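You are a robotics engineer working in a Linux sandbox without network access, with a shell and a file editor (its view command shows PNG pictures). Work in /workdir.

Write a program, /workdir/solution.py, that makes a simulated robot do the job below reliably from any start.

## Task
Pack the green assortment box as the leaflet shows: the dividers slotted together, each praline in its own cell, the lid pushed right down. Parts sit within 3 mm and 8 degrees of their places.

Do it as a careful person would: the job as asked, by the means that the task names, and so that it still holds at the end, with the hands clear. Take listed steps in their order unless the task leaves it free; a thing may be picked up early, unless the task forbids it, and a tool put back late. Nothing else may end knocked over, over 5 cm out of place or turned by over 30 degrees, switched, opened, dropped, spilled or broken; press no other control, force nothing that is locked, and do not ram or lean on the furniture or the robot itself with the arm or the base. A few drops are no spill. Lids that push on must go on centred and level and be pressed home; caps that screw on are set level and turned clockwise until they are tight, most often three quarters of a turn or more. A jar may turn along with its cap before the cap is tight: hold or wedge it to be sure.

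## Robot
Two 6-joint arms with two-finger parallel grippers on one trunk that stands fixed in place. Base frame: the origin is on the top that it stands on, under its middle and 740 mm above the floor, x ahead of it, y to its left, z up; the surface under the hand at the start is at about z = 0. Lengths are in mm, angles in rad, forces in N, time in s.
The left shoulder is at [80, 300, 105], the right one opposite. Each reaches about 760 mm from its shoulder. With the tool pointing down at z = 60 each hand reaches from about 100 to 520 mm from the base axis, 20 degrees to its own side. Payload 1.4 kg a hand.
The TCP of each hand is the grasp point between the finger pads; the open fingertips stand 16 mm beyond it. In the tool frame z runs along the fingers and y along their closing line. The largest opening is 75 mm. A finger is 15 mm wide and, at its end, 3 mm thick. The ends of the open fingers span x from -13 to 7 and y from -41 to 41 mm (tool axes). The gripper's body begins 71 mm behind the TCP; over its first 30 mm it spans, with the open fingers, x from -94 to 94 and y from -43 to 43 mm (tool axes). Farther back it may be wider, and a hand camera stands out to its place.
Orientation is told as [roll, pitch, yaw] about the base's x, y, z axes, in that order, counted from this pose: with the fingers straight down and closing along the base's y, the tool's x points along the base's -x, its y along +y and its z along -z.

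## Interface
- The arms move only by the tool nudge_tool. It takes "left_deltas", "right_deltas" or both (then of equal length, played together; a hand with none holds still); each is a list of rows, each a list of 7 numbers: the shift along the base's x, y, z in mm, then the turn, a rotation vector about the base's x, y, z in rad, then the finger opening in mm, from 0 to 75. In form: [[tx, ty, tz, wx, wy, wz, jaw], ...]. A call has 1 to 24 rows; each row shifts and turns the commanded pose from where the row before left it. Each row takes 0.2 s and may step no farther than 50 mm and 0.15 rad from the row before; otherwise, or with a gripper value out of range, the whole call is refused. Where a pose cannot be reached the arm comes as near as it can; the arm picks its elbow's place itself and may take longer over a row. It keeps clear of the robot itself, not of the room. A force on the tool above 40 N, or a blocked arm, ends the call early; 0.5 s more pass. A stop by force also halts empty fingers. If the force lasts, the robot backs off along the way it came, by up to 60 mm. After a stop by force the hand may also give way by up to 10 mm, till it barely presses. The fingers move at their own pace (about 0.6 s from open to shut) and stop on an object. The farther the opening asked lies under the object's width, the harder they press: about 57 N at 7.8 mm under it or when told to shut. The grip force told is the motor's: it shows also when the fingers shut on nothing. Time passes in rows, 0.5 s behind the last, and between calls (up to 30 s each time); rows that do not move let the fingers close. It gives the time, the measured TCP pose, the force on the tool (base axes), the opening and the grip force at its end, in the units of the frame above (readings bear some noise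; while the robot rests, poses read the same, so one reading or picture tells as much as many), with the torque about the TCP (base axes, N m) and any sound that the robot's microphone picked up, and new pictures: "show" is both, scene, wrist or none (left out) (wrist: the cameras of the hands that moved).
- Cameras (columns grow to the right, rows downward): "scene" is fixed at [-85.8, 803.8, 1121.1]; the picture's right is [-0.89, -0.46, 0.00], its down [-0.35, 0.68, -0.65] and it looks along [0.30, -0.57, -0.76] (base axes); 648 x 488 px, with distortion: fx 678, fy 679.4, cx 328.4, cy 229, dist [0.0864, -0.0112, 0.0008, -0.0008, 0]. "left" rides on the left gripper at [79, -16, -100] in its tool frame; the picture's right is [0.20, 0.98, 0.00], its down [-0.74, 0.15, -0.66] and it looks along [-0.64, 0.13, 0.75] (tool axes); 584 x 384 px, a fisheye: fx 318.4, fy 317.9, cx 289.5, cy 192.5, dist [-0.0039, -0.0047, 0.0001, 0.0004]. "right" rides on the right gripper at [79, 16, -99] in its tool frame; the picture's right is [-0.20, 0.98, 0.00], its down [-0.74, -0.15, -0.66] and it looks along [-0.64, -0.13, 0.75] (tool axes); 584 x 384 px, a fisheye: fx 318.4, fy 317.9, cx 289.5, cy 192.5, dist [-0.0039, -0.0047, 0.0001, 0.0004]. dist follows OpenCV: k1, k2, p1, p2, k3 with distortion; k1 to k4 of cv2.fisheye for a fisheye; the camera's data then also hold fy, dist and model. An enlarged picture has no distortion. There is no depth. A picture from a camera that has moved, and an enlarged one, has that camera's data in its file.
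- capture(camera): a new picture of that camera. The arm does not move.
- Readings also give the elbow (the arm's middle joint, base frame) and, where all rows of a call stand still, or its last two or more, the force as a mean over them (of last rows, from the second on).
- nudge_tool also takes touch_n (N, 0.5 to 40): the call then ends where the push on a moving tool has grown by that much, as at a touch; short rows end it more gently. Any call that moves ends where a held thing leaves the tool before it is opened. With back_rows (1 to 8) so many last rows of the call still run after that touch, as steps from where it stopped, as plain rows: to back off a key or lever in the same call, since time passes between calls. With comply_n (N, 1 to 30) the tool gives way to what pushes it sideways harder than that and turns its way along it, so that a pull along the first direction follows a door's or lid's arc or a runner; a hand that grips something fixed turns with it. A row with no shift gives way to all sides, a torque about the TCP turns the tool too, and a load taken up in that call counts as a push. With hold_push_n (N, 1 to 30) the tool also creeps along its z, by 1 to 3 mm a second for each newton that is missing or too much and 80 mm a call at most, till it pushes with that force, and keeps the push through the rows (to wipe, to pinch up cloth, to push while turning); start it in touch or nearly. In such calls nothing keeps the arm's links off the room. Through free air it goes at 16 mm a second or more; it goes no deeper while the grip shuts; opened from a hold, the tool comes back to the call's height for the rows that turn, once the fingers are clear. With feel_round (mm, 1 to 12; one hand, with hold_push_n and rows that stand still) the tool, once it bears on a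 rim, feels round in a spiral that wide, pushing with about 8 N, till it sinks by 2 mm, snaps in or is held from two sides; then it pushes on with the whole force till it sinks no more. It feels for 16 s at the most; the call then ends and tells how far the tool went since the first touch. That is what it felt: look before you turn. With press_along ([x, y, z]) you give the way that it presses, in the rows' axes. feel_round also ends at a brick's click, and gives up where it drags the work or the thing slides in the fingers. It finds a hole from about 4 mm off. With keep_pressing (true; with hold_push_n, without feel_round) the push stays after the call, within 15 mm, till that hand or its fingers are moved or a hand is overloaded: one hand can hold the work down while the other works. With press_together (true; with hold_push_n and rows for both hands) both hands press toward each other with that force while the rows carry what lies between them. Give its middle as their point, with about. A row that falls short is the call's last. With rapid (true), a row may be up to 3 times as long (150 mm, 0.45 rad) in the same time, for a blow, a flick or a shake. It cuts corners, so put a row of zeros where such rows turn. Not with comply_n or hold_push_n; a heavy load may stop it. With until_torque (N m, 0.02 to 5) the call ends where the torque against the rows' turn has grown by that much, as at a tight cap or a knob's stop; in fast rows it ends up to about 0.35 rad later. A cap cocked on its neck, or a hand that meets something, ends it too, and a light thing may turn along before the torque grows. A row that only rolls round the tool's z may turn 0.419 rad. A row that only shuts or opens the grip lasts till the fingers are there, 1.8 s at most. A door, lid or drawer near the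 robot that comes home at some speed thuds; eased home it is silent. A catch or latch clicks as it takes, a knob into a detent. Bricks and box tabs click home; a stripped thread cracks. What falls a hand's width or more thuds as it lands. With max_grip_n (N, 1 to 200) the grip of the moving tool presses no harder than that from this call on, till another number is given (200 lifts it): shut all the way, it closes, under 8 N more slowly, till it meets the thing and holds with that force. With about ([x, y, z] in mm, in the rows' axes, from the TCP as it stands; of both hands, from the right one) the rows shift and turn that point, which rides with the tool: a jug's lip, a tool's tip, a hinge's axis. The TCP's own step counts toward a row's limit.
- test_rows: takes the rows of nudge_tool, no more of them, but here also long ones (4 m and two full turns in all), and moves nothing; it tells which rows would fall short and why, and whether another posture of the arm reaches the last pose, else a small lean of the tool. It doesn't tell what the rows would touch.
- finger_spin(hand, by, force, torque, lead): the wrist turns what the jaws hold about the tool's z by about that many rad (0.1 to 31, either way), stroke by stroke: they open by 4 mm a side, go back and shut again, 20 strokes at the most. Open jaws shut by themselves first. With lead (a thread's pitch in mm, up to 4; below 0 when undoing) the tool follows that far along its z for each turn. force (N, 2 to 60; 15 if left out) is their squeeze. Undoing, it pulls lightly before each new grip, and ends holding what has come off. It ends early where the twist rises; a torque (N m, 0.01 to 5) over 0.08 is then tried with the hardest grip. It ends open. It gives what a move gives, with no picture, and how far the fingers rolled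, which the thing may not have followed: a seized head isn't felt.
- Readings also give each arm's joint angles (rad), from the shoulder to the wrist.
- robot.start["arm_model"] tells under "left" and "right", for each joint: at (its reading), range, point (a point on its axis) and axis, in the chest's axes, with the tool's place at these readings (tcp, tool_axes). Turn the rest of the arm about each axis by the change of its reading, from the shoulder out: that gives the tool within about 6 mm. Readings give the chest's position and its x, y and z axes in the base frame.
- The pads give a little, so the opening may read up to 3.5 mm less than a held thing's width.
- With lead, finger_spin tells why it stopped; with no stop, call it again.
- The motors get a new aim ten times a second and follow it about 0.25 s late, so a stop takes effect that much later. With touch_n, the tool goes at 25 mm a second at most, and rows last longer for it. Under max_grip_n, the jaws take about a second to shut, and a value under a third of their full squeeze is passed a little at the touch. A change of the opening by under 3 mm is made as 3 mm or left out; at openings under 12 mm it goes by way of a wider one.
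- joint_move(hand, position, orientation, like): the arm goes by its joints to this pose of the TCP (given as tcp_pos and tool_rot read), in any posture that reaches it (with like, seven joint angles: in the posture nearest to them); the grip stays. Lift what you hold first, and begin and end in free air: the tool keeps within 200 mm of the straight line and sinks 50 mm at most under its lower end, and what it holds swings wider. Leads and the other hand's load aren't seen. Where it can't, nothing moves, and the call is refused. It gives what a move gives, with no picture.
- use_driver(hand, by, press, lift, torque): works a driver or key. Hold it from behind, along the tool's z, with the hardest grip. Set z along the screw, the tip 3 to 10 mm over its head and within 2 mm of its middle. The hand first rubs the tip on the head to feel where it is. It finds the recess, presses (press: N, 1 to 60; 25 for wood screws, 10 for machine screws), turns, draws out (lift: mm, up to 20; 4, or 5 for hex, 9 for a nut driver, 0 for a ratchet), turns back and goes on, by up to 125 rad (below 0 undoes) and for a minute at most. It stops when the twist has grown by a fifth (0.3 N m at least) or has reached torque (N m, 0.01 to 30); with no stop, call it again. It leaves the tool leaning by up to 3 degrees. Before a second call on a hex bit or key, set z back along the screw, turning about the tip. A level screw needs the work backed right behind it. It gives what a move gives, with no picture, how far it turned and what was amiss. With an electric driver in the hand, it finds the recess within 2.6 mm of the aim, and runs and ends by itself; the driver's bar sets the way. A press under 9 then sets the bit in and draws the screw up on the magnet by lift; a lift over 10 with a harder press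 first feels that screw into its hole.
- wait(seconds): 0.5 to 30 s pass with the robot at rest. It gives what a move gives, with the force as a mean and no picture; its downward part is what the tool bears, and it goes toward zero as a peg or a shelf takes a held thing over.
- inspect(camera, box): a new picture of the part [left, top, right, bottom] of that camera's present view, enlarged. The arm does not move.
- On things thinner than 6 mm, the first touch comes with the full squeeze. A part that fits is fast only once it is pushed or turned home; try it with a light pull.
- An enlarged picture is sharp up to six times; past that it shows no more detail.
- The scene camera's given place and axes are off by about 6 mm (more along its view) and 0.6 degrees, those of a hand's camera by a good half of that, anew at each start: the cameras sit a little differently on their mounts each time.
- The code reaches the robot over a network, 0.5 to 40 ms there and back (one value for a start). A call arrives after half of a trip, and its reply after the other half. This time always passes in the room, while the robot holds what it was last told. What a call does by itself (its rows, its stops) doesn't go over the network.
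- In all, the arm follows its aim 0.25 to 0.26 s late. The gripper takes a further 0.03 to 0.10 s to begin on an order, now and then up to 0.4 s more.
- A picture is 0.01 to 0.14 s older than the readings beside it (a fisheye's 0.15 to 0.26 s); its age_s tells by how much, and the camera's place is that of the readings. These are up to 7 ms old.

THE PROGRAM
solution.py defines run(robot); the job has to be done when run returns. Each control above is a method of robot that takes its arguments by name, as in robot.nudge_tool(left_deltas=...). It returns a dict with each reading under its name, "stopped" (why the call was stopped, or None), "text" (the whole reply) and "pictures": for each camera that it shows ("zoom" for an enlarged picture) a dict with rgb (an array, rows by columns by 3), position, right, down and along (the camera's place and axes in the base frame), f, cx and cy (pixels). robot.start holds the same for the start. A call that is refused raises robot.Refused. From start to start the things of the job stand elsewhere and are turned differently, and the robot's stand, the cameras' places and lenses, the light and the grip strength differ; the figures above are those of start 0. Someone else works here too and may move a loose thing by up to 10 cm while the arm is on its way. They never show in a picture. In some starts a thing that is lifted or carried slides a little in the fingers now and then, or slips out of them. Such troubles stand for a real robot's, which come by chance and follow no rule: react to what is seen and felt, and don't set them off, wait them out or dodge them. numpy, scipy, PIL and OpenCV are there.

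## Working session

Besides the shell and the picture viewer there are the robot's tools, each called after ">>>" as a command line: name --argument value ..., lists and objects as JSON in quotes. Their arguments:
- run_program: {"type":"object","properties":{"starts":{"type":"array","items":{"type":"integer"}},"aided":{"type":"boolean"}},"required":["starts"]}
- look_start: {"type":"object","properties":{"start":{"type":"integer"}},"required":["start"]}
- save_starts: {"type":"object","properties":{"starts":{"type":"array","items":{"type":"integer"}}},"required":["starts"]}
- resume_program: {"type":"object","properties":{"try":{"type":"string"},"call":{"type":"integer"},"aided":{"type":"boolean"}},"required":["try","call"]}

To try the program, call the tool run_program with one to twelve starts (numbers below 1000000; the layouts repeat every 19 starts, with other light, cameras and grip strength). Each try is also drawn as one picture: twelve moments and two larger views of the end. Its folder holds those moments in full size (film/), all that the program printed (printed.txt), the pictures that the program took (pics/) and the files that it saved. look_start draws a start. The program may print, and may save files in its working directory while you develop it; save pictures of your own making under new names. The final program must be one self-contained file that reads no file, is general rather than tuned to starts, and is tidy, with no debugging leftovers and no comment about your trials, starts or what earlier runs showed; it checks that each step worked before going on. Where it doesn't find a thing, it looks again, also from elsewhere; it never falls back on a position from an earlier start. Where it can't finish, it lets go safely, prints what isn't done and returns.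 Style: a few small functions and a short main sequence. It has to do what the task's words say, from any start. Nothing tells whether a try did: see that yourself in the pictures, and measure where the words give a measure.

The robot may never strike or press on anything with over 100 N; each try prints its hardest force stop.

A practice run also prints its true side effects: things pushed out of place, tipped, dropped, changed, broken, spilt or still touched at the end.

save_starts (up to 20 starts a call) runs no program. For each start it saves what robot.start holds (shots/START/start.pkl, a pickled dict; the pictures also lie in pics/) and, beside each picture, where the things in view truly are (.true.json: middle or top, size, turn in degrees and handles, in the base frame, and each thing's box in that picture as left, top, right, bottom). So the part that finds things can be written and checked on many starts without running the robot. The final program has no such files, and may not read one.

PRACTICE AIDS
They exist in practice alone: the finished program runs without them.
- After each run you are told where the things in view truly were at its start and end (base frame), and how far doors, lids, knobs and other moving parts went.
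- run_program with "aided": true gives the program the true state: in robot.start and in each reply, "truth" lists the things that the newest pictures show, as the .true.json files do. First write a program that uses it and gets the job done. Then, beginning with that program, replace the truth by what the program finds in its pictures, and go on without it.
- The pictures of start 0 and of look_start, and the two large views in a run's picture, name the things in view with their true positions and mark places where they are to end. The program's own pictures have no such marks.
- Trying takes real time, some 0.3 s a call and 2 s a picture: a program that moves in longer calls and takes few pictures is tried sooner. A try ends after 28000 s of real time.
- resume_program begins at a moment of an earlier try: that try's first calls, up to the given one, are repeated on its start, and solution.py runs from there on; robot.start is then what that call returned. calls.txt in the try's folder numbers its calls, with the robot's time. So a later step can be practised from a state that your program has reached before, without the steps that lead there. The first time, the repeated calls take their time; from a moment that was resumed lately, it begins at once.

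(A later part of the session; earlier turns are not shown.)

```bash
cd /workdir; cat src/a_geom.py src/b_cam.py src/c_fit.py
```

```text
import copy
from dataclasses import dataclass, field

import cv2
import numpy as np
from numpy.linalg import inv, norm
from scipy.spatial import ConvexHull
from scipy.spatial.transform import Rotation


# ---------------------------------------------------------------- poses

def pose(position=(0, 0, 0), turn=(0, 0, 0)):
    """4 x 4 pose from a position and a rotation vector."""
    T = np.eye(4)
    T[:3, :3] = Rotation.from_rotvec(turn).as_matrix()
    T[:3, 3] = position
    return T


def flat(x=0, y=0, z=0, yaw=0):
    return pose((x, y, z), (0, 0, yaw))


def above(T, height):
    return flat(z=height) @ T


def twist(six):
    return pose(six[:3], six[3:])


def six_of(T):
    return np.r_[T[:3, 3], Rotation.from_matrix(T[:3, :3]).as_rotvec()]


def between(A, B):
    """Shift and turn, in base axes, that take pose A to pose B."""
    return np.r_[B[:3, 3] - A[:3, 3], Rotation.from_matrix(B[:3, :3] @ A[:3, :3].T).as_rotvec()]


def moved(T, six):
    out = pose(turn=six[3:]) @ T
    out[:3, 3] = T[:3, 3] + six[:3]
    return out


def apply(T, points):
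    return np.asarray(points, float) @ T[:3, :3].T + T[:3, 3]


def unit(v):
    return v / (norm(v, axis=-1, keepdims=True) + 1e-12)


def yaw_of(T):
    return np.arctan2(T[1, 0], T[0, 0])


def tilt_of(T):
    return np.arccos(np.clip(abs(T[2, 2]), 0, 1))


DOWN = pose(turn=(0, np.pi, 0))
REACH_MM = np.array([1, 1, 1, 30, 30, 40])


# ---------------------------------------------------------------- cameras

class View:
    """A picture with the place and the lens of its camera."""

    def __init__(self, picture):
        self.rgb = picture["rgb"]
        axes = np.array([picture["right"], picture["down"], picture["along"]]).T
        self.pose = pose(picture["position"], Rotation.from_matrix(axes).as_rotvec())
        self.focal = np.array([picture["f"], picture.get("fy", picture["f"])])
        self.centre = np.array([picture["cx"], picture["cy"]])
        self.model, self.dist = picture.get("model"), picture.get("dist")
        self.size = np.array(self.rgb.shape[1::-1])
        self.soft = cv2.GaussianBlur(self.rgb.astype(np.float32) / 255, (0, 0), 0.7)
        self.screens = []

    @property
    def eye(self):
        return self.pose[:3, 3]

    def relative_to(self, T):
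        view = copy.copy(self)
        view.pose, view.screens = inv(T) @ self.pose, [(shape, inv(T) @ at, margin) for shape, at, margin in self.screens]
        return view

    def behind(self, screens):
        """The same view, with more that blocks it: shapes with their poses and margins."""
        view = copy.copy(self)
        view.screens = self.screens + screens
        return view

    def project(self, X):
        k = self.dist
        if self.model == "fisheye":
            r = np.hypot(X[..., :1], X[..., 1:2]) + 1e-9
            angle = np.arctan2(r, X[..., 2:])
            xy = X[..., :2] / r * angle * np.polyval([*k[::-1], 1], angle ** 2)
        else:
            xy = X[..., :2] / np.maximum(X[..., 2:], 1)
            if k is not None:
                xy = xy * np.polyval([k[1], k[0], 1], (xy ** 2).sum(-1, keepdims=True))
        return xy * self.focal + self.centre

    def pixels(self, points):
        return self.project((np.asarray(points, float) - self.eye) @ self.pose[:3, :3])


def sample(image, pixels):
    grid = pixels.reshape(-1, pixels.shape[-2], 2).astype(np.float32)
    out = cv2.remap(image, grid[..., 0], grid[..., 1], cv2.INTER_LINEAR, borderMode=cv2.BORDER_REPLICATE)
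    return out.reshape(pixels.shape[:-1] + image.shape[2:])


# ---------------------------------------------------------------- fitting shapes to pictures

class Shape:
    """Convex solids and samples along their edges; smooth edges show only on the outline."""

    def __init__(self, solids, edges=(), smooth=(), density=2.0, tint=None):
        self.tint = tint
        self.corners = np.vstack(solids)
        self.planes = [np.unique(ConvexHull(solid).equations.round(5), axis=0) for solid in solids]
        lines = np.array([*edges, *smooth], float).reshape(-1, 2, 3)
        lengths = norm(lines[:, 1] - lines[:, 0], axis=1)
        counts = np.maximum(1, density * lengths ** 0.5).astype(int)
        line = np.repeat(np.arange(len(lines)), counts)
        share = np.concatenate([(np.arange(n) + 0.5) / n for n in counts] + [[]])[:, None]
        first, last = lines[line].transpose(1, 0, 2)
        self.points, self.tangents = first + share * (last - first), unit(last - first)
        self.spans, self.sharp = np.minimum(lengths / counts, 4)[line], line < len(edges)

    def hides(self, eye, points, margin=-0.03):
        hidden = np.zeros(len(points), bool)
        for planes in self.planes:
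            near = planes[:, :3] @ eye + planes[:, 3] - margin
            far = points @ planes[:, :3].T + planes[:, 3] - margin
            share = near / (near - far + 1e-12)
            enter = np.where(near > 0, np.where(far < 0, share, 2), 0).max(1)
            leave = np.where((near <= 0) & (far > 0), share, 1).min(1)
            hidden |= enter < leave
        return hidden


def in_sight(view, points):
    pixels = view.pixels(points)
    free = (pixels > 3).all(1) & (pixels < view.size - 4).all(1)
    for shape, T, margin in view.screens:
        free &= ~shape.hides(apply(inv(T), view.eye), apply(inv(T), points), margin)
    return free


def contour(shape, T, view):
    """The edge samples in sight, a direction across each (outward on the outline), and which are outline."""
    eye = apply(inv(T), view.eye)
    seen = np.flatnonzero(in_sight(view, apply(T, shape.points)) & ~shape.hides(eye, shape.points))
    points = shape.points[seen]
    across = unit(np.cross(shape.tangents[seen], points - eye))
    ahead, behind = (shape.hides(eye, eye + 3 * (points + d * across - eye)) for d in (0.15, -0.15))
    shows = shape.sharp[seen] | (ahead != behind)
    return seen[shows], np.where(ahead[:, None], -across, across)[shows], (ahead != behind)[shows]


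def edge_clues(shape, T, view, reach):
    """For each edge sample: how it moves with the pose, and offsets (mm) and weights of picture edges near it."""
    seen, across, outline = contour(shape, T, view)
    if len(seen) < 3:
        return np.zeros((0, 6)), np.zeros((0, 4)), np.zeros((0, 4)), np.zeros((0, 1), bool)
    points = shape.points[seen]
    pixels = view.pixels(apply(T, points))
    shifts = np.stack([view.pixels(apply(T, points + 0.1 * d)) - pixels for d in np.eye(3)], -1) / 0.1
    runs = np.einsum("nij,nj->ni", shifts, shape.tangents[seen]) * shape.spans[seen, None]
    normals = unit(runs)[:, ::-1] * [1, -1]
    gradient = np.einsum("ni,nij->nj", normals, shifts)
    scale = (gradient * across).sum(1, keepdims=True)
    normals, gradient, scale = normals * np.sign(scale), gradient / scale, abs(scale)
    half = int(2 * reach * scale.max()) + 5
    steps = np.arange(-half, half + 1)
    profile = np.mean([sample(view.soft, (pixels + share * runs)[:, None] + normals[:, None] * steps[:, None])
                       for share in np.linspace(-0.4, 0.4, 5)], axis=0)
    slope = norm(np.gradient(profile, axis=1), axis=2)
    before, here, after = slope[:, :-2], slope[:, 1:-1], slope[:, 2:]
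    offsets = (steps[1:-1] + 0.5 * (before - after) / np.minimum(before - 2 * here + after, -1e-9)) / scale
    weights = (here >= before) * (here > after) * here ** 2 / (here ** 2 + (2 * np.percentile(slope, 30) + 0.008) ** 2)
    if shape.tint is not None:
        tint = np.pad(np.log(profile + 0.03) @ shape.tint, ((0, 0), (2, 2)), "edge")
        inside, outside = tint[:, :-6], tint[:, 6:]
        level = np.minimum(inside, outside) - np.percentile(tint.max(1), 70)
        weights = weights * np.clip(np.where(outline[:, None], inside - outside - 0.1, level + 0.5) / 0.25, 0.1, 1)
    best = np.argsort(-weights * np.exp(-0.5 * (offsets / (1.5 * reach)) ** 2), axis=1)[:, :4]
    offsets, weights = (np.take_along_axis(a, best, 1) for a in (offsets, weights))
    return np.hstack([gradient, np.cross(points, gradient)]), np.clip(offsets, -99, 99), weights, outline[:, None]


def fit(shape, guess, T, views, doubt):
    """Pose near the guess at which the shape's edges lie on the pictures' edges, and the share that does."""
    stiff, random = np.diag(np.power(doubt, -2.0)), np.random.default_rng(0)
    for reach in (5, 2, 1, 0.6):
        J, offsets, weights, outline = map(np.vstack, zip(*(edge_clues(shape, T, view, reach) for view in views)))
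        if len(J) < 8:
            return T, 0.0
        prior = -six_of(inv(guess) @ T)
        spread = inv(J.T @ J / len(J) / reach ** 2 * 8 + stiff)
        x = random.multivariate_normal(np.zeros(6), spread, 48 if reach > 1.5 else 8)
        x[0] = 0
        for width in np.geomspace(0.35, 0.12, 8) * reach + 0.05:
            like = weights * np.exp(-0.5 * ((offsets - (x @ J.T)[..., None]) / width) ** 2)
            share = like / (like.sum(2, keepdims=True) + 0.3) * 0.2 / width ** 2
            x = np.linalg.solve((J.T * share.sum(2)[:, None]) @ J + stiff,
                                ((share * offsets).sum(2) @ J + stiff @ prior)[..., None])[..., 0]
        score = 0.2 * np.log(like.sum(2) + 0.3).sum(1) - 0.5 * ((x - prior) ** 2 @ np.diag(stiff))
        T = T @ twist(x[score.argmax()])
    match = (weights * (abs(offsets - (J @ x[score.argmax()])[:, None]) < 0.3)).max(1)
    note("parts", match.mean(), match[outline[:, 0]].sum() / (outline.sum() + 1))
    return T, (match.mean() + match[outline[:, 0]].sum() / (outline.sum() + 1)) / 2


def sighted(shape, T, view, radius):
    """The pose, shifted across the line of sight to where the picture best shows the shape's outline."""
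    seen, across, outline = contour(shape, T, view)
    if not radius or outline.sum() < 8:
        return T
    points, across = apply(T, shape.points[seen[outline]]), across[outline] @ T[:3, :3].T
    span = np.arange(-radius, radius, 1.5)
    plane = np.linalg.svd([T[:3, 3] - view.eye])[2][1:]
    shifts = np.stack(np.meshgrid(span, span), -1).reshape(-1, 2) @ plane
    inner, outer = (sample(view.soft, view.pixels(points + d * across + shifts[:, None])) for d in (-1.2, 1.2))
    contrast = norm(inner - outer, axis=2)
    return pose(shifts[(contrast / (contrast + 0.2)).mean(1).argmax()]) @ T


def best_fit(shape, guess, views, doubt, enough, radius=0):
    """Fits from scattered starts until two agree on a good pose. None if there is no good pose."""
    random, found = np.random.default_rng(1), []
    guesses = guess, sighted(shape, guess, views[0], radius)
    for attempt in range(10):
        scatter = random.uniform(-1, 1, 6) * doubt * min(attempt / 3, 1) * [1, 1, 1, .4, .4, .6]
        found.append(fit(shape, guesses[attempt % 2], guesses[attempt % 2] @ twist(scatter), views, doubt))
        T, quality = max(found, key=lambda result: result[1] - norm(between(guess, result[0])[:3]) / 300)
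        if quality > max(enough, 0.55) and sum(norm(six_of(inv(T) @ other) * REACH_MM) < 1 for other, _ in found) > 1:
            break
    note("fit", shape, guess, T, views, quality, attempt)
    return T if quality > enough else None


def looks(image, part):
    """Colour and edge strength of a picture, in terms that change little with the light."""
    tint = part.shape.tint
    log = np.log(image + 0.05).astype(np.float32)
    colour = log @ np.float32(np.eye(3) - 0.27 if tint is None else tint[:, None])
    slope = sum((cv2.Sobel(log, -1, dx, 1 - dx) ** 2).sum(2) for dx in (0, 1))
    edges = cv2.GaussianBlur(slope / (slope + 2), (0, 0), 0.8)
    return np.dstack([colour, edges * part.edge_weight])


def likely_places(part, view, around, radius):
    """Poses at which the picture, laid flat at the height of the part's top, looks most like the part's sketch."""
    step, middle = part.grain, flat(*around[:2], around[2] + part.top)
    span = np.arange(-radius, radius, step)
    grid = apply(middle, np.stack(np.meshgrid(span, span, [0]), -1)[:, :, 0])
    sharpness = step * view.focal[0] / norm(view.eye - middle[:3, 3])
    plan = sample(cv2.GaussianBlur(view.soft, (0, 0), 0.4 * sharpness), view.pixels(grid))
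    plan, sketch = looks(plan, part), looks(part.sketch / 255, part)
    free = in_sight(view, grid[::4, ::4].reshape(-1, 3)).reshape(grid[::4, ::4].shape[:2])
    free = cv2.resize(np.uint8(free), plan.shape[:2]) > 0
    if not free.any():
        return []
    plan[~free] = np.median(plan[free], axis=0)
    plan += np.random.default_rng(0).normal(0, 0.03, plan.shape).astype(np.float32)
    found = []
    for yaw in np.radians(np.arange(0, 180 if part.symmetric else 360, part.yaw_step)):
        turn = cv2.getRotationMatrix2D((radius / step, radius / step), np.degrees(yaw), 1)
        turned = cv2.warpAffine(plan, turn, plan.shape[:2], borderMode=cv2.BORDER_REPLICATE)
        score = cv2.matchTemplate(turned, sketch, cv2.TM_CCOEFF_NORMED)
        for _ in range(3):
            _, best, _, at = cv2.minMaxLoc(score)
            cv2.circle(score, at, int(20 / step), -1, -1)
            shift = (at + np.array(sketch.shape[1::-1]) / 2 - 0.5) * step - radius
            found.append((best, middle @ flat(0, 0, -part.top, yaw) @ flat(*shift)))
    places = []
    for score, T in sorted(found, key=lambda item: -item[0]):
        if score > 0.25 and all(norm(T[:3, 3] - other[:3, 3]) > 20 for _, other in places):
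            places.append((score, T))
    return [T for _, T in places[:4]]
```

```bash
cd /workdir; cat src/c_shapes.py src/d_arm.py
```

```text
# ---------------------------------------------------------------- the parts

LID_TOP = 31.9


def ring(half_x, half_y, z):
    return np.array([[half_x, half_y, z], [-half_x, half_y, z], [-half_x, -half_y, z], [half_x, -half_y, z]])


def sides(corners):
    return [(corners[k - 1], corners[k]) for k in range(len(corners))]


def box_shape():
    rings = [ring(63.5, 44.46, 0), ring(63.5, 44.46, 4.15), ring(59.15, 40.15, 4.15), ring(59.15, 40.15, 20.15),
             ring(58.15, 39.15, 21.15), ring(56.73, 37.63, 21.15), ring(56.13, 37.03, 20.55), ring(56.13, 37.03, 4.2)]
    walls = [np.vstack([r[[k - 1, k]] for r in rings[2:]]) for k in range(4)]
    uprights = [edge for k in (0, 2, 6) for edge in zip(rings[k], rings[k + 1])]
    return Shape([np.vstack(rings[:2])] + walls, sum(map(sides, rings), uprights))


FINGER = [(16, -5.3, 6.7, -0.05, 2.85), (-10.4, -27.4, 6.7, 0.65, 7.6), (-30, -45.6, 7.1, 2.1, 15.4),
          (-47.5, -61.5, 7, 3.1, 23), (-75, -72, 10, 3, 33)]


def finger_shape(gap):
    """Both fingers and the gripper's body in the tool frame, with the edges of the fingers' ends."""
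    solids, edges = [np.vstack([ring(22, 48, -68), ring(22, 48, -100)]) - [3, 0, 0]], []
    for way in (1, -1):
        rings = [np.array([(x, way * (gap / 2 + y), z) for x, y in ((x0, y0), (x1, y0), (x1, y1), (x0, y1))])
                 for z, x0, x1, y0, y1 in FINGER]
        solids += [np.vstack(pair) for pair in zip(rings, rings[1:])]
        edges += sides(rings[0]) + [*zip(rings[0], rings[1]), *zip(rings[1], rings[2])]
    return Shape(solids, edges, density=4)


def lid_shape():
    foot, top = ring(63, 43.85, 0), ring(63, 43.85, LID_TOP)
    bow = [(a * x, y, LID_TOP + z) for x, z in ((23, 0), (29, 5), (29, 14), (21, 19)) for a in (1, -1) for y in (9, -9)]
    ribbon = [((a * x0, b * y0, z0), (a * x1, b * y1, LID_TOP)) for a in (1, -1) for b in (1, -1)
              for x0, y0, z0, x1, y1 in ((63, 6.13, 0, 63, 6.13), (30, 6.13, LID_TOP, 63, 6.13),
                                         (6.13, 43.85, 0, 6.13, 43.85), (6.13, 10, LID_TOP, 6.13, 43.85))]
    return Shape([np.vstack([foot, top]), np.array(bow)], sides(foot) + sides(top) + [*zip(foot, top)] + ribbon)


def divider_shape(long, foot=0.0):
    """A divider from the height foot up: the long one has two notches above, the short one has one below."""
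    def mirror(points):
        return [(-x, z) for x, z in points[::-1]]

    def faces(points):
        return [np.array([(x, y, z) for x, z in points]) for y in (-1.1, 1.1)]

    if long:
        half = [(55.5, foot), (55.5, 17), (21.85, 17), (20.42, 15), (20.42, 8.45), (17.78, 8.45), (17.78, 15), (16.35, 17)]
        pieces = [half[1:5] + [(55.5, 8.45)], half[5:] + mirror(half[5:]), [half[0], (55.5, 8.45), (-55.5, 8.45), (-55.5, foot)]]
    else:
        half = [(1.3, 8.6), (1.3, foot), (36.5, foot), (36.5, 17)]
        pieces = [half + [(1.3, 17)], [(36.5, 17), (36.5, 8.6), (-36.5, 8.6), (-36.5, 17)]]
    front, back = faces(half + mirror(half))
    solids = [np.vstack(faces(piece)) for piece in pieces + [mirror(pieces[0])]]
    return Shape(solids, sides(front) + sides(back) + [*zip(front, back)], tint=np.array([-0.7, 1.7, -1]))


def praline_outline(kind):
    def circle(count):
        return np.exp(2j * np.pi * np.arange(count) / count)

    def rounded(corners, radius, count):
        bend = np.exp(1j * np.pi / len(corners) * np.linspace(-1, 1, count))
        return (corners[:, None] * (1 + radius / abs(corners[0]) * bend)).ravel()

    turn = np.angle(circle(24))
    points = {
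        "dark": rounded((8.95 + 8.95j) * circle(4), 3.05, 4),
        "white": circle(32) * (12.75 + 0.7 * (circle(32) ** 8).real),
        "raspberry": 13 * np.sin(turn) ** 3 + 0.8125j * (np.cos(np.outer(turn, range(5))) @ [2.5, 13, -5, -2, -1]),
        "pistachio": rounded(11.95 * circle(6), 1.75, 2),
        "orange": 13 * circle(24),
        "violet": 14.5 * np.cos(turn) + 11.5j * np.sin(turn),
    }[kind]
    return np.c_[points.real, points.imag]


def praline_shape(kind):
    foot, top = (np.insert(praline_outline(kind), 2, z, axis=1) for z in (0, 23.75))
    bars = [] if kind == "raspberry" else [np.linspace(*edge, 8) for bar in BARS for edge in sides(bar)[::2]]
    marks = [piece for line in bars for piece in zip(line, line[1:])] + [edge for bar in BARS for edge in sides(bar)[1::2] if bars]
    return Shape([np.vstack([foot, top])], sides(foot) + sides(top) + marks, [*zip(foot, top)], 1.5)


TABLE, WOOD, TRAY = (195, 190, 185), (190, 150, 95), (180, 175, 165)
GREEN, PINK, GOLD, BROWN, CREAM = (75, 95, 75), (205, 150, 160), (185, 160, 55), (55, 38, 30), (205, 205, 190)
PRALINES = {"dark": (BROWN, GOLD), "white": (CREAM, BROWN), "raspberry": ((165, 45, 50), None),
            "pistachio": ((130, 160, 75), CREAM), "orange": ((190, 120, 30), BROWN), "violet": ((115, 80, 155), CREAM)}
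BARS = [np.array([(x + side + 2.05 * end, 7.1 * end, 24.3) for side, end in ((-.73, -1), (.73, -1), (.73, 1), (-.73, 1))])
        for x in (-4.5, 0, 4.5)]
FLOOR, RIM, PITCH = 4.2, 21.15, 38.2


@dataclass(eq=False)
class Part:
    """A thing of the job. Its frame is at the middle of its underside."""
    name: str
    shape: Shape
    base: float             # height at which it stands before it is packed
    top: float              # height of the face that the sketch shows
    patches: list           # the sketch: outlines with their colours,
    ground: tuple           # on this colour,
    grain: float            # at so many mm a pixel
    yaw_step: float         # degrees between the turns at which the sketch is tried
    edge_weight: float
    enough: float           # share of its edges that a picture has to show
    symmetric: bool = True
    place: np.ndarray = None    # its pose in the box
    tips: float = 0         # height of the fingertips when they grip it
    grips: tuple = ((0, 0, 0), (0, 0, np.pi))   # where the fingers may take it, and how turned
    width: float = 0        # between the fingers
    squeeze: float = 0      # N
    stages: tuple = ()      # heights over its place at which it is looked at, with the misfit allowed there
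    astray: float = 2.8     # the misfit at which it has missed its place
    clear: float = 0        # height over the box's floor that the fingertips keep
    contents: list = field(default_factory=list)
    seen: dict = field(default_factory=dict)    # last pose by each arm's own readings

    def __post_init__(self):
        half = (abs(self.patches[0][0][:, :2]).max(0) / self.grain).astype(int) + 5
        sketch = np.full((*(8 * half[::-1] + 4), 3), self.ground, np.uint8)
        for outline, colour in self.patches:
            cv2.fillPoly(sketch, [np.int32((outline[:, :2] / self.grain + half + 0.5) * 4)], colour)
        self.sketch = cv2.GaussianBlur(cv2.resize(sketch, None, fx=0.25, fy=0.25, interpolation=cv2.INTER_AREA), (0, 0), 0.7)


def make_box():
    return Part("box", box_shape(), 0, 14, [(ring(63, 45, 0), GREEN)], TABLE, 2.5, 8, 0.2, 0.55,
                tips=11, width=3, squeeze=12)


def make_lid():
    patches = [(ring(63, 44, 0), GREEN), (ring(63, 6, 0), PINK), (ring(6, 44, 0), PINK), (ring(29, 9, 0), PINK)]
    return Part("lid", lid_shape(), 10, LID_TOP, patches, (160, 140, 115), 2, 6, 1.0, 0.55,
                place=flat(z=FLOOR), tips=LID_TOP + 2.5, width=16, squeeze=25, stages=((19.5, 0.8), (14, 2.8)))


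def make_divider(long, place):
    return Part("long divider" if long else "short divider", divider_shape(long), 5, 13,
                [(ring(55.5 if long else 36.5, 2.5, 0), GOLD)], WOOD, 1.5, 4, 0, 0.52,
                place=place, tips=8.5, grips=((18 * (not long), 0, 0), (-18 * (not long), 0, np.pi)),
                width=2.2, squeeze=20, stages=((19.5, 0.8), (14, 2.8), (6, 2.8), (1, 2.8)))


def make_praline(kind, place):
    body, bars = PRALINES[kind]
    outline = praline_outline(kind)
    return Part(kind + " praline", praline_shape(kind), 4, 24, [(outline, body)] + [(bar, bars) for bar in BARS if bars],
                TRAY, 0.9, 10, 1.2, 0.6, bars is not None, place, tips=13, width=np.ptp(outline[:, 1]), squeeze=4,
                stages=((20, 3), (0.5, 1.2)), astray=9, clear=18.3)


# ---------------------------------------------------------------- arms

PLAY = np.array([10, 28, 20, 23, 19, 15]) * 1e-3    # how far a joint's command must lead before it moves
LEAN = np.array([0, -2, -7, 1, 0, 0]) * 1e-3        # where the middle of that play lies, under the arm's weight
YIELD = np.array([.33, .55, .5, .45, .35, .42])     # the share of a short further lead that it then follows
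WEIGHT = np.array([1, 1, .6, 30, 30, 50])           # mm of miss for each mm and rad
CRUISE, NEAR_SIDE = 112, 290
TIP = 16


class Setback(Exception):
    """A step failed and can be tried again."""


class Trouble(Exception):
    """The job can't go on."""


class Arm:
    """One arm with its camera. All poses are in the frame of this arm's own readings."""

    def __init__(self, robot, side):
        self.robot, self.side = robot, side
        model = robot.start["arm_model"][side]
        chest = np.array(robot.start["chest position"])
        joints = [j for j, axis in enumerate(model["axis"]) if norm(axis) > 0.5]
        self.home = np.array(model["at"])[joints]
        self.limits = np.array(model["range"])[joints].T + [[0.005], [-0.005]]
        self.pivots = np.array(model["point"])[joints] + chest
        self.axes = unit(np.array(model["axis"])[joints])
        self.home_pose = pose(model["tcp"] + chest, Rotation.from_matrix(np.array(model["tool_axes"]).T).as_rotvec())
        self.breakaway = 1.4 * PLAY + [-LEAN, LEAN]
        self.jaw, self.load, self.held = 75.0, None, None
        self.read(robot.start)
        self.lens = View(robot.start["pictures"][side])
        self.mount = inv(self.tool) @ self.lens.pose

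    def forward(self, q):
        T, pivots, axes = np.eye(4), [], []
        for pivot, axis, angle in zip(self.pivots, self.axes, q - self.home):
            pivots.append(apply(T, pivot))
            axes.append(T[:3, :3] @ axis)
            T = T @ pose(pivot, axis * angle) @ pose(-pivot)
        T = T @ self.home_pose
        return T, np.vstack([np.cross(axes, T[:3, 3] - pivots).T, np.transpose(axes)])

    def bearing(self, point):
        return np.arctan2(*(point[:2] - self.pivots[0, :2])[::-1])

    def joints_for(self, T, spare=1.5 * PLAY):
        """Joint angles for a pose. Where a joint's range ends, the tool leans and keeps its position."""
        low, high = self.limits + [spare, -spare]
        q = np.r_[self.bearing(T[:3, 3]) * self.axes[0, 2], self.home[1:5], self.wrist(T) * self.axes[5, 2]]
        q = np.clip(q, low, high)
        for _ in range(30):
            here, jacobian = self.forward(q)
            miss, jacobian = between(here, T) * REACH_MM, jacobian * REACH_MM[:, None]
            wanted = q + np.linalg.lstsq(jacobian, miss, rcond=None)[0]
            blocked = (q <= low) & (wanted < low) | (q >= high) & (wanted > high)
            step = np.linalg.lstsq(jacobian * ~blocked, miss, rcond=None)[0]
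            q = np.clip(q + step / max(1, abs(step).max() / 0.5), low, high)
            if abs(step).max() < 1e-4:
                break
        return q

    def read(self, reply):
        self.reply = reply
        turn = Rotation.from_euler("xyz", reply[self.side + "_tool_rot"]).as_rotvec()
        self.tool = pose(reply[self.side + "_tcp_pos"], turn) @ DOWN
        self.q = self.joints_for(self.tool, -5 * PLAY)
        self.gap = reply[self.side + "_finger_gap"]

    def reset_aim(self):
        """Commands the present pose outright, so that later rows count from a known aim."""
        self.aim = self.tool
        self.read(self.robot.joint_move(hand=self.side, position=self.reply[self.side + "_tcp_pos"],
                                        orientation=self.reply[self.side + "_tool_rot"],
                                        like=self.reply[self.side + "_joint angles"]))

    def play(self, path, **options):
        rows = []
        for q in path:
            T = self.forward(np.clip(q, *self.limits))[0]
            step = between(self.aim, T)
            count = int(max(norm(step[:3]) / 49, norm(step[3:]) / 0.148)) + 1
            rows += [[*map(float, step / count), float(self.jaw)]] * count
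            self.aim = T
        for first in range(0, len(rows), 24):
            self.read(self.robot.nudge_tool(**{self.side + "_deltas": rows[first:first + 24]}, **options))
            halted = self.reply["stopped"] or "out of reach" in self.reply["text"]
            if halted:
                note("stopped", self)
                self.reset_aim()
            if self.load and not max(self.load.width - 7, 0.7) < self.gap < self.load.width + 3:
                self.load = None
                raise Setback("the fingers hold nothing")
            if halted:
                return False
        return True

    @property
    def slack(self):
        """The offset of the joints' commands at which they rest most safely."""
        return (self.breakaway[1] - self.breakaway[0]) / 2

    def travel(self, *goals, pace=28):
        """Through the poses, each joint's command leading by its play."""
        path, q = [], self.q
        for goal in goals:
            start, q = q, self.joints_for(goal)
            count = int(max(norm(self.forward(q)[1][:3] @ (q - start)) / pace, abs(q - start).max() / 0.12)) + 1
            lead = LEAN / 2 + 0.85 * PLAY * np.clip((q - start) / 0.004, -1, 1)
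            path += list(np.linspace(start, q, count + 1)[1:] + lead)
        return self.play(path + [path[-1], q + LEAN])

    def settle(self, goal, within, taps=8):
        """Taps the joints toward a near pose, learning how hard a tap each one needs."""
        if norm(between(self.tool, goal) * WEIGHT) > 7:
            self.travel(goal, pace=10)
        target = self.joints_for(goal)
        for _ in range(taps):
            start, jacobian = self.q, self.forward(self.q)[1] * WEIGHT[:, None]
            wish = (target - start) * (abs(target - start) * norm(jacobian, axis=0) > 0.4 * within)
            if norm(jacobian @ (target - start)) < within or not wish.any():
                break
            which = (wish > 0).astype(int), np.arange(6)
            tap = np.sign(wish) * (self.breakaway[which] + np.minimum(0.8 * abs(wish) / YIELD, 2 * PLAY))
            rest = self.slack + np.clip(wish, -PLAY, PLAY) / 2
            if not self.play([start + np.where(wish, tap, rest), start + rest]):
                break
            short = (0.8 * wish - (self.q - start)) * np.sign(wish) / YIELD
            self.breakaway[which] = np.clip(self.breakaway[which] + np.clip(0.35 * short, -0.15 * PLAY, 0.15 * PLAY),
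                                            0.6 * PLAY, 2.3 * PLAY)

    def fly(self, goal):
        """Up clear of everything, across by the near side of the table, and down to the goal."""
        step = between(self.tool, goal)
        if norm(step[:2]) < 25 and abs(step[5]) < 0.3:
            return self.travel(goal)
        path = [above(T, max(CRUISE - T[2, 3], 0)) for T in (self.tool, goal)]
        if abs(step[1]) > 120:
            halfway = self.forward(np.mean([self.joints_for(T) for T in path], axis=0))[0]
            path.insert(1, flat(min(NEAR_SIDE - halfway[0, 3], 0)) @ halfway)
        return self.travel(*path, goal)

    def fingers(self, opening, squeeze=20):
        self.jaw = opening
        self.play([self.q + self.slack] * 6, max_grip_n=squeeze)

    def press(self, force):
        rows = [[0, 0, 0, 0, 0, 0, float(self.jaw)]] * 15
        self.read(self.robot.nudge_tool(**{self.side + "_deltas": rows}, hold_push_n=force, press_along=[0, 0, -1]))
        note("pressed", self.tool[:3, 3], self.reply[self.side + "_contact_force"])
        self.reset_aim()

    def wrist(self, T):
        """How far the tool at this pose is turned against the arm."""
        return (yaw_of(T @ DOWN) - self.bearing(T[:3, 3]) + np.pi) % (2 * np.pi) - np.pi

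    def reach(self, spot):
        return norm(spot - self.pivots[0, :2])

    def look(self, points=None):
        """The whole view of the hand's camera, or an enlargement of the part that shows these points."""
        self.lens.pose = self.tool @ self.mount
        if points is None:
            picture = self.robot.capture(camera=self.side)["pictures"][self.side]
        else:
            pixels = self.lens.pixels(points)
            corner = np.clip(pixels.min(0) - 25, 0, self.lens.size - 60)
            box = np.r_[corner, np.clip(pixels.max(0) + 25, corner + 60, self.lens.size)]
            picture = self.robot.inspect(camera=self.side, box=[int(v) for v in box])["pictures"]["zoom"]
        view = View(picture)
        view.pose, view.screens = self.lens.pose, [(finger_shape(self.gap), self.tool, 0.8)]
        note("look", self, view)
        return view

    def calibrate(self):
        """Finds where the camera truly sits, from where it sees the fingers."""
        self.reset_aim()
        fingers = finger_shape(self.gap)
        view = self.look(apply(self.tool, fingers.points))
        view.screens = []
        seen = best_fit(fingers, self.tool, [view], np.array([3, 3, 3, .005, .005, .005]), 0.5)
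        if seen is None:
            raise Trouble(f"the {self.side} camera does not show the fingers")
        self.mount = inv(seen) @ self.tool @ self.mount
```

```bash
cd /workdir; cat src/e_job.py src/f_main.py dev/rec.py
```

```text
# ---------------------------------------------------------------- finding things

LOOSE = np.array([7, 7, 7, .06, .06, .08])
CLOSE = np.array([3, 3, 3, .025, .025, .03])
PINCHED = np.array([4, 3, 4, .025, .09, .03])
SAGGING = np.array([.6, .6, 3, .02, .03, .02])
ASKEW = np.array([5, 5, 5, .06, .06, .16])
HALF_TURN = flat(yaw=np.pi)
RACK = Shape([np.vstack([ring(90, 40, -5), ring(90, 40, 3.5)])])
FARTHEST = 380      # the hand keeps this side of the leaflet while it searches


def flavour(view, T):
    """The kind of praline whose colour the top of the one at T has."""
    top = sample(view.soft, view.pixels(apply(T, np.vstack([ring(r, 0.7 * r, 24) for r in (3, 6.5, 7.5, 8.5)]))))
    colour = np.log((np.median(top, axis=0) + 0.03) / (np.percentile(view.soft, 70, axis=(0, 1)) + 0.03))
    off = {kind: colour - np.log((np.array(body) + 8) / np.add(TRAY, 8)) for kind, (body, _) in PRALINES.items()}
    note("colour", colour, {kind: round(norm(off[kind] - 0.7 * off[kind].mean()), 2) for kind in off})
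    return min(off, key=lambda kind: norm(off[kind] - 0.7 * off[kind].mean()))


def is_whole(view, part, T):
    """Whether the top of the divider at T is in sight and has one colour from end to end."""
    top = apply(T, np.outer([-.92, -.8, -.6, -.2, .2, .6, .8, .92], [part.shape.corners[:, 0].max(), 0, 0]) + [0, 0, 17])
    tint = np.log(sample(view.soft, view.pixels(top)) + 0.03) @ part.shape.tint
    seen = in_sight(view, top)
    return seen.sum() > 6 and np.ptp(tint[seen]) < 0.22


def look_at(arm, part, guess, doubt=LOOSE, hunt=False):
    """The part's pose from an enlarged picture of the place where it should be, or None."""
    view = arm.look(apply(guess, part.shape.corners * (1 + 0.5 * hunt)))
    radius = np.ptp(part.shape.corners[:, 0]) / 2 + 40 + 40 * ("divider" in part.name)
    for guess in (likely_places(part, view, guess[:3, 3], radius)[:3] if hunt else []) + [guess]:
        screens = [(other.shape, guess @ other.place, 0.5) for other in part.contents]
        screens += [(RACK, guess, 0)] * ("divider" in part.name)
        T = best_fit(part.shape, guess, [view.behind(screens)], doubt, part.enough, 40 * (part.name in ("box", "lid")))
        if T is None or "praline" in part.name and flavour(view, T) not in part.name:
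            continue
        if hunt and "divider" in part.name and not is_whole(view, part, T):
            note("not whole")
            continue
        if part.symmetric and any(other[:3, 0] @ T[:3, 0] < 0 for other in part.seen.values()):
            T = T @ HALF_TURN
        part.seen[arm.side] = T
        return T
    return None


def hover(arm, spot, height, short):
    """Stands the hand so far short of the spot, which its camera then sees between the fingers."""
    spot = np.r_[min(spot[0], FARTHEST), spot[1]]
    arm.jaw = 75
    arm.fly(flat(*spot, height, arm.bearing(spot)) @ flat(-min(short, arm.reach(spot) - 150)) @ DOWN)


def find(arm, part, hint, avoid=None):
    """Looks down on the arm's side of the table, nearest the hint first, till it has the part's pose."""
    def allowed(T):
        return (T[0, 3] < FARTHEST + 110 and tilt_of(T) < 0.35 and abs(T[2, 3] - part.base) < 32
                and (avoid is None or norm(T[:2, 3] - avoid[:2, 3]) > 60))

    spots = [np.array([x, y + arm.pivots[0, 1]]) for x in (190, 270, 350) for y in (-300, -150, 0, 150, 300)]
    spots = [spot for spot in spots if 120 < arm.reach(spot) < 440 and abs(spot[1]) < 500]
    for spot in [hint] + sorted(spots, key=lambda spot: norm(spot - hint)):
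        hover(arm, spot, 150, 70)
        for guess in likely_places(part, arm.look(), [*spot, part.base], 200)[:3]:
            if allowed(guess):
                hover(arm, guess[:2, 3], 120, 25)
                T = look_at(arm, part, guess, hunt=True)
                if T is not None and allowed(T):
                    return T
    raise Trouble(f"the {part.name} is nowhere to be seen")


# ---------------------------------------------------------------- picking up

def grip_on(arm, part, T):
    """The tool's pose in the part's frame, at the grip that suits the arm best."""
    return min((flat(x, y, part.tips + TIP, yaw) @ DOWN for x, y, yaw in part.grips),
               key=lambda grip: arm.reach((T @ grip)[:2, 3]) + 300 * abs(arm.wrist(T @ grip)))


def take(arm, part, T, see=look_at):
    """Comes down on the part, looking again on the way, and grips it."""
    def again(*how):
        found = see(arm, part, T, *how)
        if found is None or found[:3, 0] @ T[:3, 0] < 0.9:
            raise Setback(f"the {part.name} no longer lies as it did")
        return found

    grip, depth = grip_on(arm, part, T), part.shape.corners[:, 2].max() - part.tips
    arm.jaw = part.width + 40
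    arm.fly(above(T @ grip, depth + 36))
    T = again(LOOSE, "praline" in part.name)
    arm.jaw = part.width + (8 if part.tips == part.clear else 11)
    arm.settle(above(T @ grip, depth + 16), 2)
    arm.settle(above(T @ grip, min(depth, 10) + 5), 1.2)
    T = again(CLOSE)
    for height, within in ((min(depth, 10) + 2, 1.2), (4, 1.5), (0, 0.8)):
        arm.settle(above(T @ grip, height), within)
    miss = (inv(arm.tool) @ T @ grip)[:3, 3]
    if norm(miss) > 4:
        raise Setback(f"the fingers don't get round the {part.name}")
    arm.load, arm.held = part, flat(y=-miss[1]) @ inv(arm.tool) @ T
    arm.fingers(0, part.squeeze)
    note("gripped", arm, part, grip)


def lift(arm, height):
    arm.travel(above(arm.tool, 8), pace=4)
    arm.travel(above(arm.tool, height - 8), pace=15)


def let_go(arm):
    arm.load = None
    arm.fingers(min(arm.gap + 10, 75))
    lift(arm, 30)


def park(arm):
    arm.fly(flat(270, arm.pivots[0, 1] * 0.9, 135) @ DOWN)


# ---------------------------------------------------------------- the box

def draw_near(arm, box):
    """Pinches a wall of the box, beside an empty cell, and draws it to where both arms reach it."""
    take(arm, box, box.seen[arm.side])
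    centre = (arm.tool @ arm.held)[:2, 3]
    goal = flat(*(np.clip(centre, [205, -45], [205, 45]) - centre)) @ arm.tool
    arm.travel(above(arm.tool, 4), above(goal, 4), pace=12)
    arm.settle(goal, 1.5)
    box.seen[arm.side] = arm.tool @ arm.held
    let_go(arm)


def locate_box(hands, box):
    """Finds the box with a free hand, and draws it nearer if one of the arms can't work at it."""
    free = [arm for arm in hands if arm.load is None]
    box.grips = [(x, y, yaw) for x in (0, -PITCH, PITCH) for y in (38.6, -38.6) for yaw in (0, np.pi)
                 if all(norm(part.place[:2, 3] - (x, y)) > 25 for part in box.contents) and (x == 0 or box.contents)]
    for arm in hands:
        park(arm)
    for tries_left in (2, 1, 0):
        B = find(free[0], box, box.seen.get(free[0].side, flat(260))[:2, 3])
        box.seen = {arm.side: B for arm in hands}
        park(free[0])
        if max(arm.reach(B[:2, 3]) for arm in hands) < 392 or not (box.grips and tries_left):
            return
        arm = min(free, key=lambda arm: arm.reach(B[:2, 3]))
        draw_near(arm, box)
        box.seen[free[0].side] = box.seen[arm.side]
        park(arm)


def watch(arm, box, turn):
    """Stands the hand beside the box so that its camera sees it from the side."""
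    centre, way = box.seen[arm.side][:2, 3], -np.sign(arm.pivots[0, 1])
    arm.jaw = 75
    arm.fly(flat(*centre, 0, (2 - 0.15 * (turn % 3)) * way) @ flat(-220, 50 * way, 115 + 12 * (turn % 3))
            @ pose(turn=(0, -0.5, 0)) @ flat(yaw=-way * np.pi / 2) @ DOWN)
    if look_at(arm, box, box.seen[arm.side], 1.5 * LOOSE) is None:
        raise Setback("the watching hand does not see the box")


def gauge(hands, box, part, T, doubt=ASKEW):
    """Pose of the part in the box's frame, near T, from both hands' cameras; None if they don't show it.

    Each camera is placed by the larger of the two things, then the smaller is fitted to both pictures."""
    arm, poses = hands[0], {box: np.eye(4), **{other: other.place for other in box.contents}, part: T}
    large, small = (part, box) if part.name == "lid" else (box, part)
    fingers = inv(box.seen[arm.side]) @ arm.tool

    def all_but(thing):
        return [(other.shape, at, 0.7) for other, at in poses.items() if other is not thing]

    views = {}
    for hand in hands:
        B = box.seen[hand.side]
        view = hand.look(apply(B, np.vstack([box.shape.corners, apply(T, part.shape.corners)]))).relative_to(B)
        view.screens += [(finger_shape(arm.gap), fingers, 2)] * (hand is not arm)
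        found = best_fit(large.shape, poses[large], [view.behind(all_but(large))], LOOSE, large.enough, 16)
        if found is None:
            note("inbox", arm, part, None)
            return None
        shift = poses[large] @ inv(found)
        views[hand] = view.relative_to(inv(shift))
        if hand is arm:
            fingers = shift @ fingers
        if small is box or hand is arm and arm.load:
            poses[small] = shift @ (T if small is part else np.eye(4))
    found = best_fit(small.shape, poses[small], [view.behind(all_but(small)) for view in views.values()],
                     doubt if small is part else LOOSE, 0.3 if arm.load is small else 0.42)
    if found is None:
        note("inbox", arm, part, None)
        return None
    poses[small] = found
    for hand, view in views.items():
        box.seen[hand.side] = hand.lens.pose @ inv(view.pose) @ poses[box]
    T = inv(poses[box]) @ poses[part]
    if arm.load:
        arm.held = inv(arm.tool) @ box.seen[arm.side] @ T
    note("inbox", arm, part, T)
    return T


def misfit(part, T, goal):
    """How far the part's underside is beside the goal and above it, at the worst corner."""
    corners = part.shape.corners[part.shape.corners[:, 2] < 1]
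    off = apply(T, corners) - apply(goal, corners)
    return norm(off[:, :2], axis=1).max(), off[:, 2].max()


def carried(arm, box):
    """The pose of the hand's load in the box's frame."""
    return inv(box.seen[arm.side]) @ arm.tool @ arm.held


def tool_for(arm, box, height):
    """The tool's pose that holds its load so high over its place."""
    return box.seen[arm.side] @ above(arm.load.place, height) @ inv(arm.held)


def carry_over(arm, box):
    """Brings the load over its place, whichever way round suits the wrist."""
    part = arm.load
    lift(arm, 40)
    if abs(arm.wrist(tool_for(arm, box, 0))) > np.pi / 2:
        if part.symmetric:
            part.place = part.place @ HALF_TURN
        elif not any("praline" in other.name for other in box.contents if other is not part):
            box.seen = {side: B @ HALF_TURN for side, B in box.seen.items()}
    arm.fly(tool_for(arm, box, 42))


def lower_in(hands, box, stage):
    """Lines the load up over its place and lowers it in stages, starting anew where it catches."""
    arm, part = hands[0], hands[0].load

    def level():
        return max(part.stages[stage][0], part.clear - inv(arm.held)[2] @ [0, 0, TIP, 1])

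    for _ in range(20):
        T = gauge(hands, box, part, carried(arm, box), SAGGING if part.clear and stage else PINCHED)
        if T is None:
            raise Setback(f"the cameras don't show the {part.name} over the box")
        now, (side, up) = T[2, 3] - FLOOR, misfit(part, T, above(part.place, level()))
        note("stage", stage, side, up)
        if up > (4 if part.clear else 2.2) or side > part.astray:
            stage = 0
        elif side < part.stages[stage][1]:
            if stage == len(part.stages) - 1:
                return
            stage += 1
        within = np.clip(0.7 * part.stages[stage][1], 0.55, 0.8 if stage < 2 else 1.2)
        if stage == 0 and not 18 < now < 26:
            arm.settle(tool_for(arm, box, 25 if now > 26 else 21), 1.5)
        elif stage > 0:
            for height in np.linspace(now, level(), 2 + int(abs(now - level()) / (6 if part.clear else 2.6)))[1:-1]:
                arm.settle(tool_for(arm, box, height), 1.5 if part.clear else within, 4)
        arm.settle(tool_for(arm, box, level()), within, 4 if stage else 8)
    raise Setback(f"the {part.name} does not go in")


def put_in(hands, box, force):
    """Takes the load to its place, seats it and lets go."""
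    arm, part = hands[0], hands[0].load
    side, up = misfit(part, carried(arm, box), part.place)
    inside = side < part.astray and up < 14
    if not inside:
        carry_over(arm, box)
    lower_in(hands, box, inside * (len(part.stages) - 1))
    if part.name == "lid":
        for height in np.arange(carried(arm, box)[2, 3] - FLOOR - 3, 1, -3):
            arm.settle(tool_for(arm, box, height), 1.2, 3)
        arm.press(force)
    elif "divider" in part.name:
        arm.travel(tool_for(arm, box, -3), pace=3)
    let_go(arm)


def look_in(hands, box, part):
    """The pose in which the part lies at its place in the box, or None."""
    arm = hands[0]
    for aside in (0, 12):
        T = box.seen[arm.side] @ part.place
        arm.jaw = 75
        arm.fly(above(T @ grip_on(arm, part, T), 45 + aside) @ flat(-aside, aside))
        T = gauge(hands, box, part, part.place)
        if T is not None:
            return T
    return None


def sits(part, T, within):
    """Whether the part is down in its place, within so many mm and the like turn."""
    off = six_of(inv(part.place) @ T)
    return norm(off[:2]) < within and np.degrees(norm(off[3:])) < within * 8 / 3 and off[2] < within * 0.6


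# ---------------------------------------------------------------- the job

def fetch(hands, box, part, T, hint):
    """Takes hold of the part: where it lies askew in the box, or else where the search finds it."""
    arm = hands[0]

    def see(arm, part, T, *_):
        T = gauge(hands, box, part, inv(box.seen[arm.side]) @ T)
        return T if T is None else box.seen[arm.side] @ T

    B = box.seen[arm.side]
    where = find(arm, part, hint, B if "divider" in part.name else None) if T is None else B @ T
    if norm(where[:2, 3] - B[:2, 3]) < 75:
        part.tips = max(part.tips, part.clear)
    take(arm, part, where, look_at if T is None else see)


def pack(hands, box, part, hint, ready):
    """Fetches the part and puts it in, till the pictures show it in its place."""
    arm, puts = hands[0], 2 * (part in box.contents)
    for attempt in range(10):
        try:
            if not ready:
                locate_box(hands, box)
                watch(hands[1], box, attempt)
                ready = True
            if arm.load is None:
                T = look_in(hands, box, part) if part in box.contents else None
                if T is not None and sits(part, T, min(1.8 + 0.35 * puts, 3)):
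                    return
                box.contents = [other for other in box.contents if other is not part]
                fetch(hands, box, part, T, hint)
            put_in(hands, box, 28 + 2 * min(puts, 1))
            box.contents.append(part)
            puts += 1
        except Setback as setback:
            note("RETRY", setback, arm.tool[:3, 3])
            over_box = arm.side not in box.seen or norm(arm.tool[:2, 3] - box.seen[arm.side][:2, 3]) < 75
            if ready and arm.load is None:
                hint = arm.tool[:2, 3]
                box.contents += [part] * over_box
            for hand in hands:
                lift(hand, 30) if hand.load else let_go(hand)
            ready = ready and not over_box
    raise Trouble(f"the {part.name} does not get into its place")


def steps(left, right):
    """The leaflet's order: which hand packs what, with the other one watching."""
    dividers = [make_divider(True, flat(z=FLOOR))] + [make_divider(False, flat(x, 0, FLOOR, np.pi / 2))
                                                      for x in (-PITCH / 2, PITCH / 2)]
    pralines = [make_praline(kind, flat(column * PITCH, row * PITCH / 2, FLOOR)) for kind, column, row in (
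        ("raspberry", 1, 1), ("white", 0, 1), ("dark", -1, 1), ("pistachio", -1, -1), ("orange", 0, -1), ("violet", 1, -1))]
    return [((left, right), dividers), ((right, left), pralines + pralines[:-1]), ((left, right), [make_lid()])]


def run(robot):
    left, right, box = Arm(robot, "left"), Arm(robot, "right"), make_box()
    try:
        left.calibrate()
        right.calibrate()
        for hands, parts in steps(left, right):
            hint = np.array([280, 0.85 * hands[0].pivots[0, 1]])
            for count, part in enumerate(parts):
                note("STEP", part.name)
                pack(hands, box, part, hint, ready=count > 0)
        print("Done: the box is packed.")
    except Trouble as trouble:
        print(f"Stopped, since {trouble}. Not done:")
    park(left)
    park(right)
import pickle, time, traceback, sys, io
np.set_printoptions(precision=2,suppress=True,linewidth=170)
DBG={'n':0,'ims':[],'r':None}
def d6(x): return np.r_[x[:3],np.degrees(x[3:])].round(1)
def note(kind,*a):
    r=DBG['r']; tag=f'[{len(r.log)-1}]'
    if kind=='look': a[1].idx=DBG['n']; a[1].side=a[0].side; DBG['n']+=1
    elif kind=='parts': DBG.setdefault('parts',{})[round((a[0]+a[1])/2,6)]=a
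    elif kind=='fit':
        shape,guess,T,views,q,att=a
        print(tag,'fit',len(shape.points),[getattr(v,'idx',-1) for v in views],'q %.2f'%q,'(%.2f %.2f)'%DBG.get('parts',{}).get(round(q,6),(0,0)),'tries',att+1,'d',d6(six_of(inv(guess)@T)),'at',T[:3,3].round())
        for v in views:
            k,_,o=contour(shape,T,v); DBG['ims'].append((getattr(v,'idx',-1),q,v.pixels(apply(T,shape.points[k])).astype(np.float32),o))
        DBG.setdefault('fits',[]).append((len(shape.points),guess,T,q,[(getattr(v,'idx',-1),v.pose,[(len(s.points),t,m) for s,t,m in v.screens]) for v in views]))
    elif kind=='stopped': print(tag,'STOPPED',a[0].reply['stopped'],[l[:150] for l in a[0].reply['text'].split('\n') if 'reach' in l],a[0].tool[:3,3],'gap',a[0].gap)
    elif kind=='gripped': A=a[0]; print(tag,'gripped',a[1].name,'gap',A.gap,'F',A.reply[A.side+'_grasp_force'],'held err',d6(six_of(a[2]@A.held)))
    elif kind=='inbox':
        A,P,T=a; print(tag,'in box' if A.load else 'FINAL '+P.name,None if T is None else d6(six_of(inv(P.place@(HALF_TURN if (inv(P.place)@T)[0,0]<0 else np.eye(4)))@T)),'held',d6(six_of(A.held@DOWN@(HALF_TURN if (A.held@DOWN)[0,0]<0 else np.eye(4)))),'F',A.reply[A.side+'_contact_force'],'gap',A.gap)
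    elif kind=='colour': print(tag,'colour',a[0],[(k,float(v)) for k,v in sorted(a[1].items(),key=lambda x:x[1])[:2]])
    elif kind=='final': print(tag,'FINAL',a[0].name,None if a[1] is None else d6(six_of(inv(a[2])@a[1])))
    else: print(tag,kind,*[round(x,2) if isinstance(x,float) else x for x in a])
class Rec:
    def __init__(s,robot):
        s.r=robot; s.log=[('start',{},robot.start)]; s.start=robot.start; s.Refused=robot.Refused; DBG['r']=s
    def __getattr__(s,n):
        f=getattr(s.r,n)
        def g(**k):
            o=f(**k); s.log.append((n,k,o))
            for l in o['text'].split('\n'):
                if any(w in l for w in ('sound','heard','thud','click','slid','left the','reach')): print(f'[{len(s.log)-1}] TEXT',l[:200])
            return o
        return g
    def save(s): pickle.dump(s.log,open('log.pkl','wb')); pickle.dump((DBG['ims'],DBG.get('fits')),open('fits.pkl','wb'))
_run=run
def run(robot):
    r=Rec(robot); out=sys.stdout; buf=sys.stdout=io.StringIO()
    try: _run(r)
    except Exception: print(traceback.format_exc()[-700:])
    r.save(); sys.stdout=out; open('full.txt','w').write(buf.getvalue()); print('\n'.join(l[:140] for l in buf.getvalue().split('\n') if any(w in l for w in ('RETRY','Trouble','Error','one:')))[-600:])
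```

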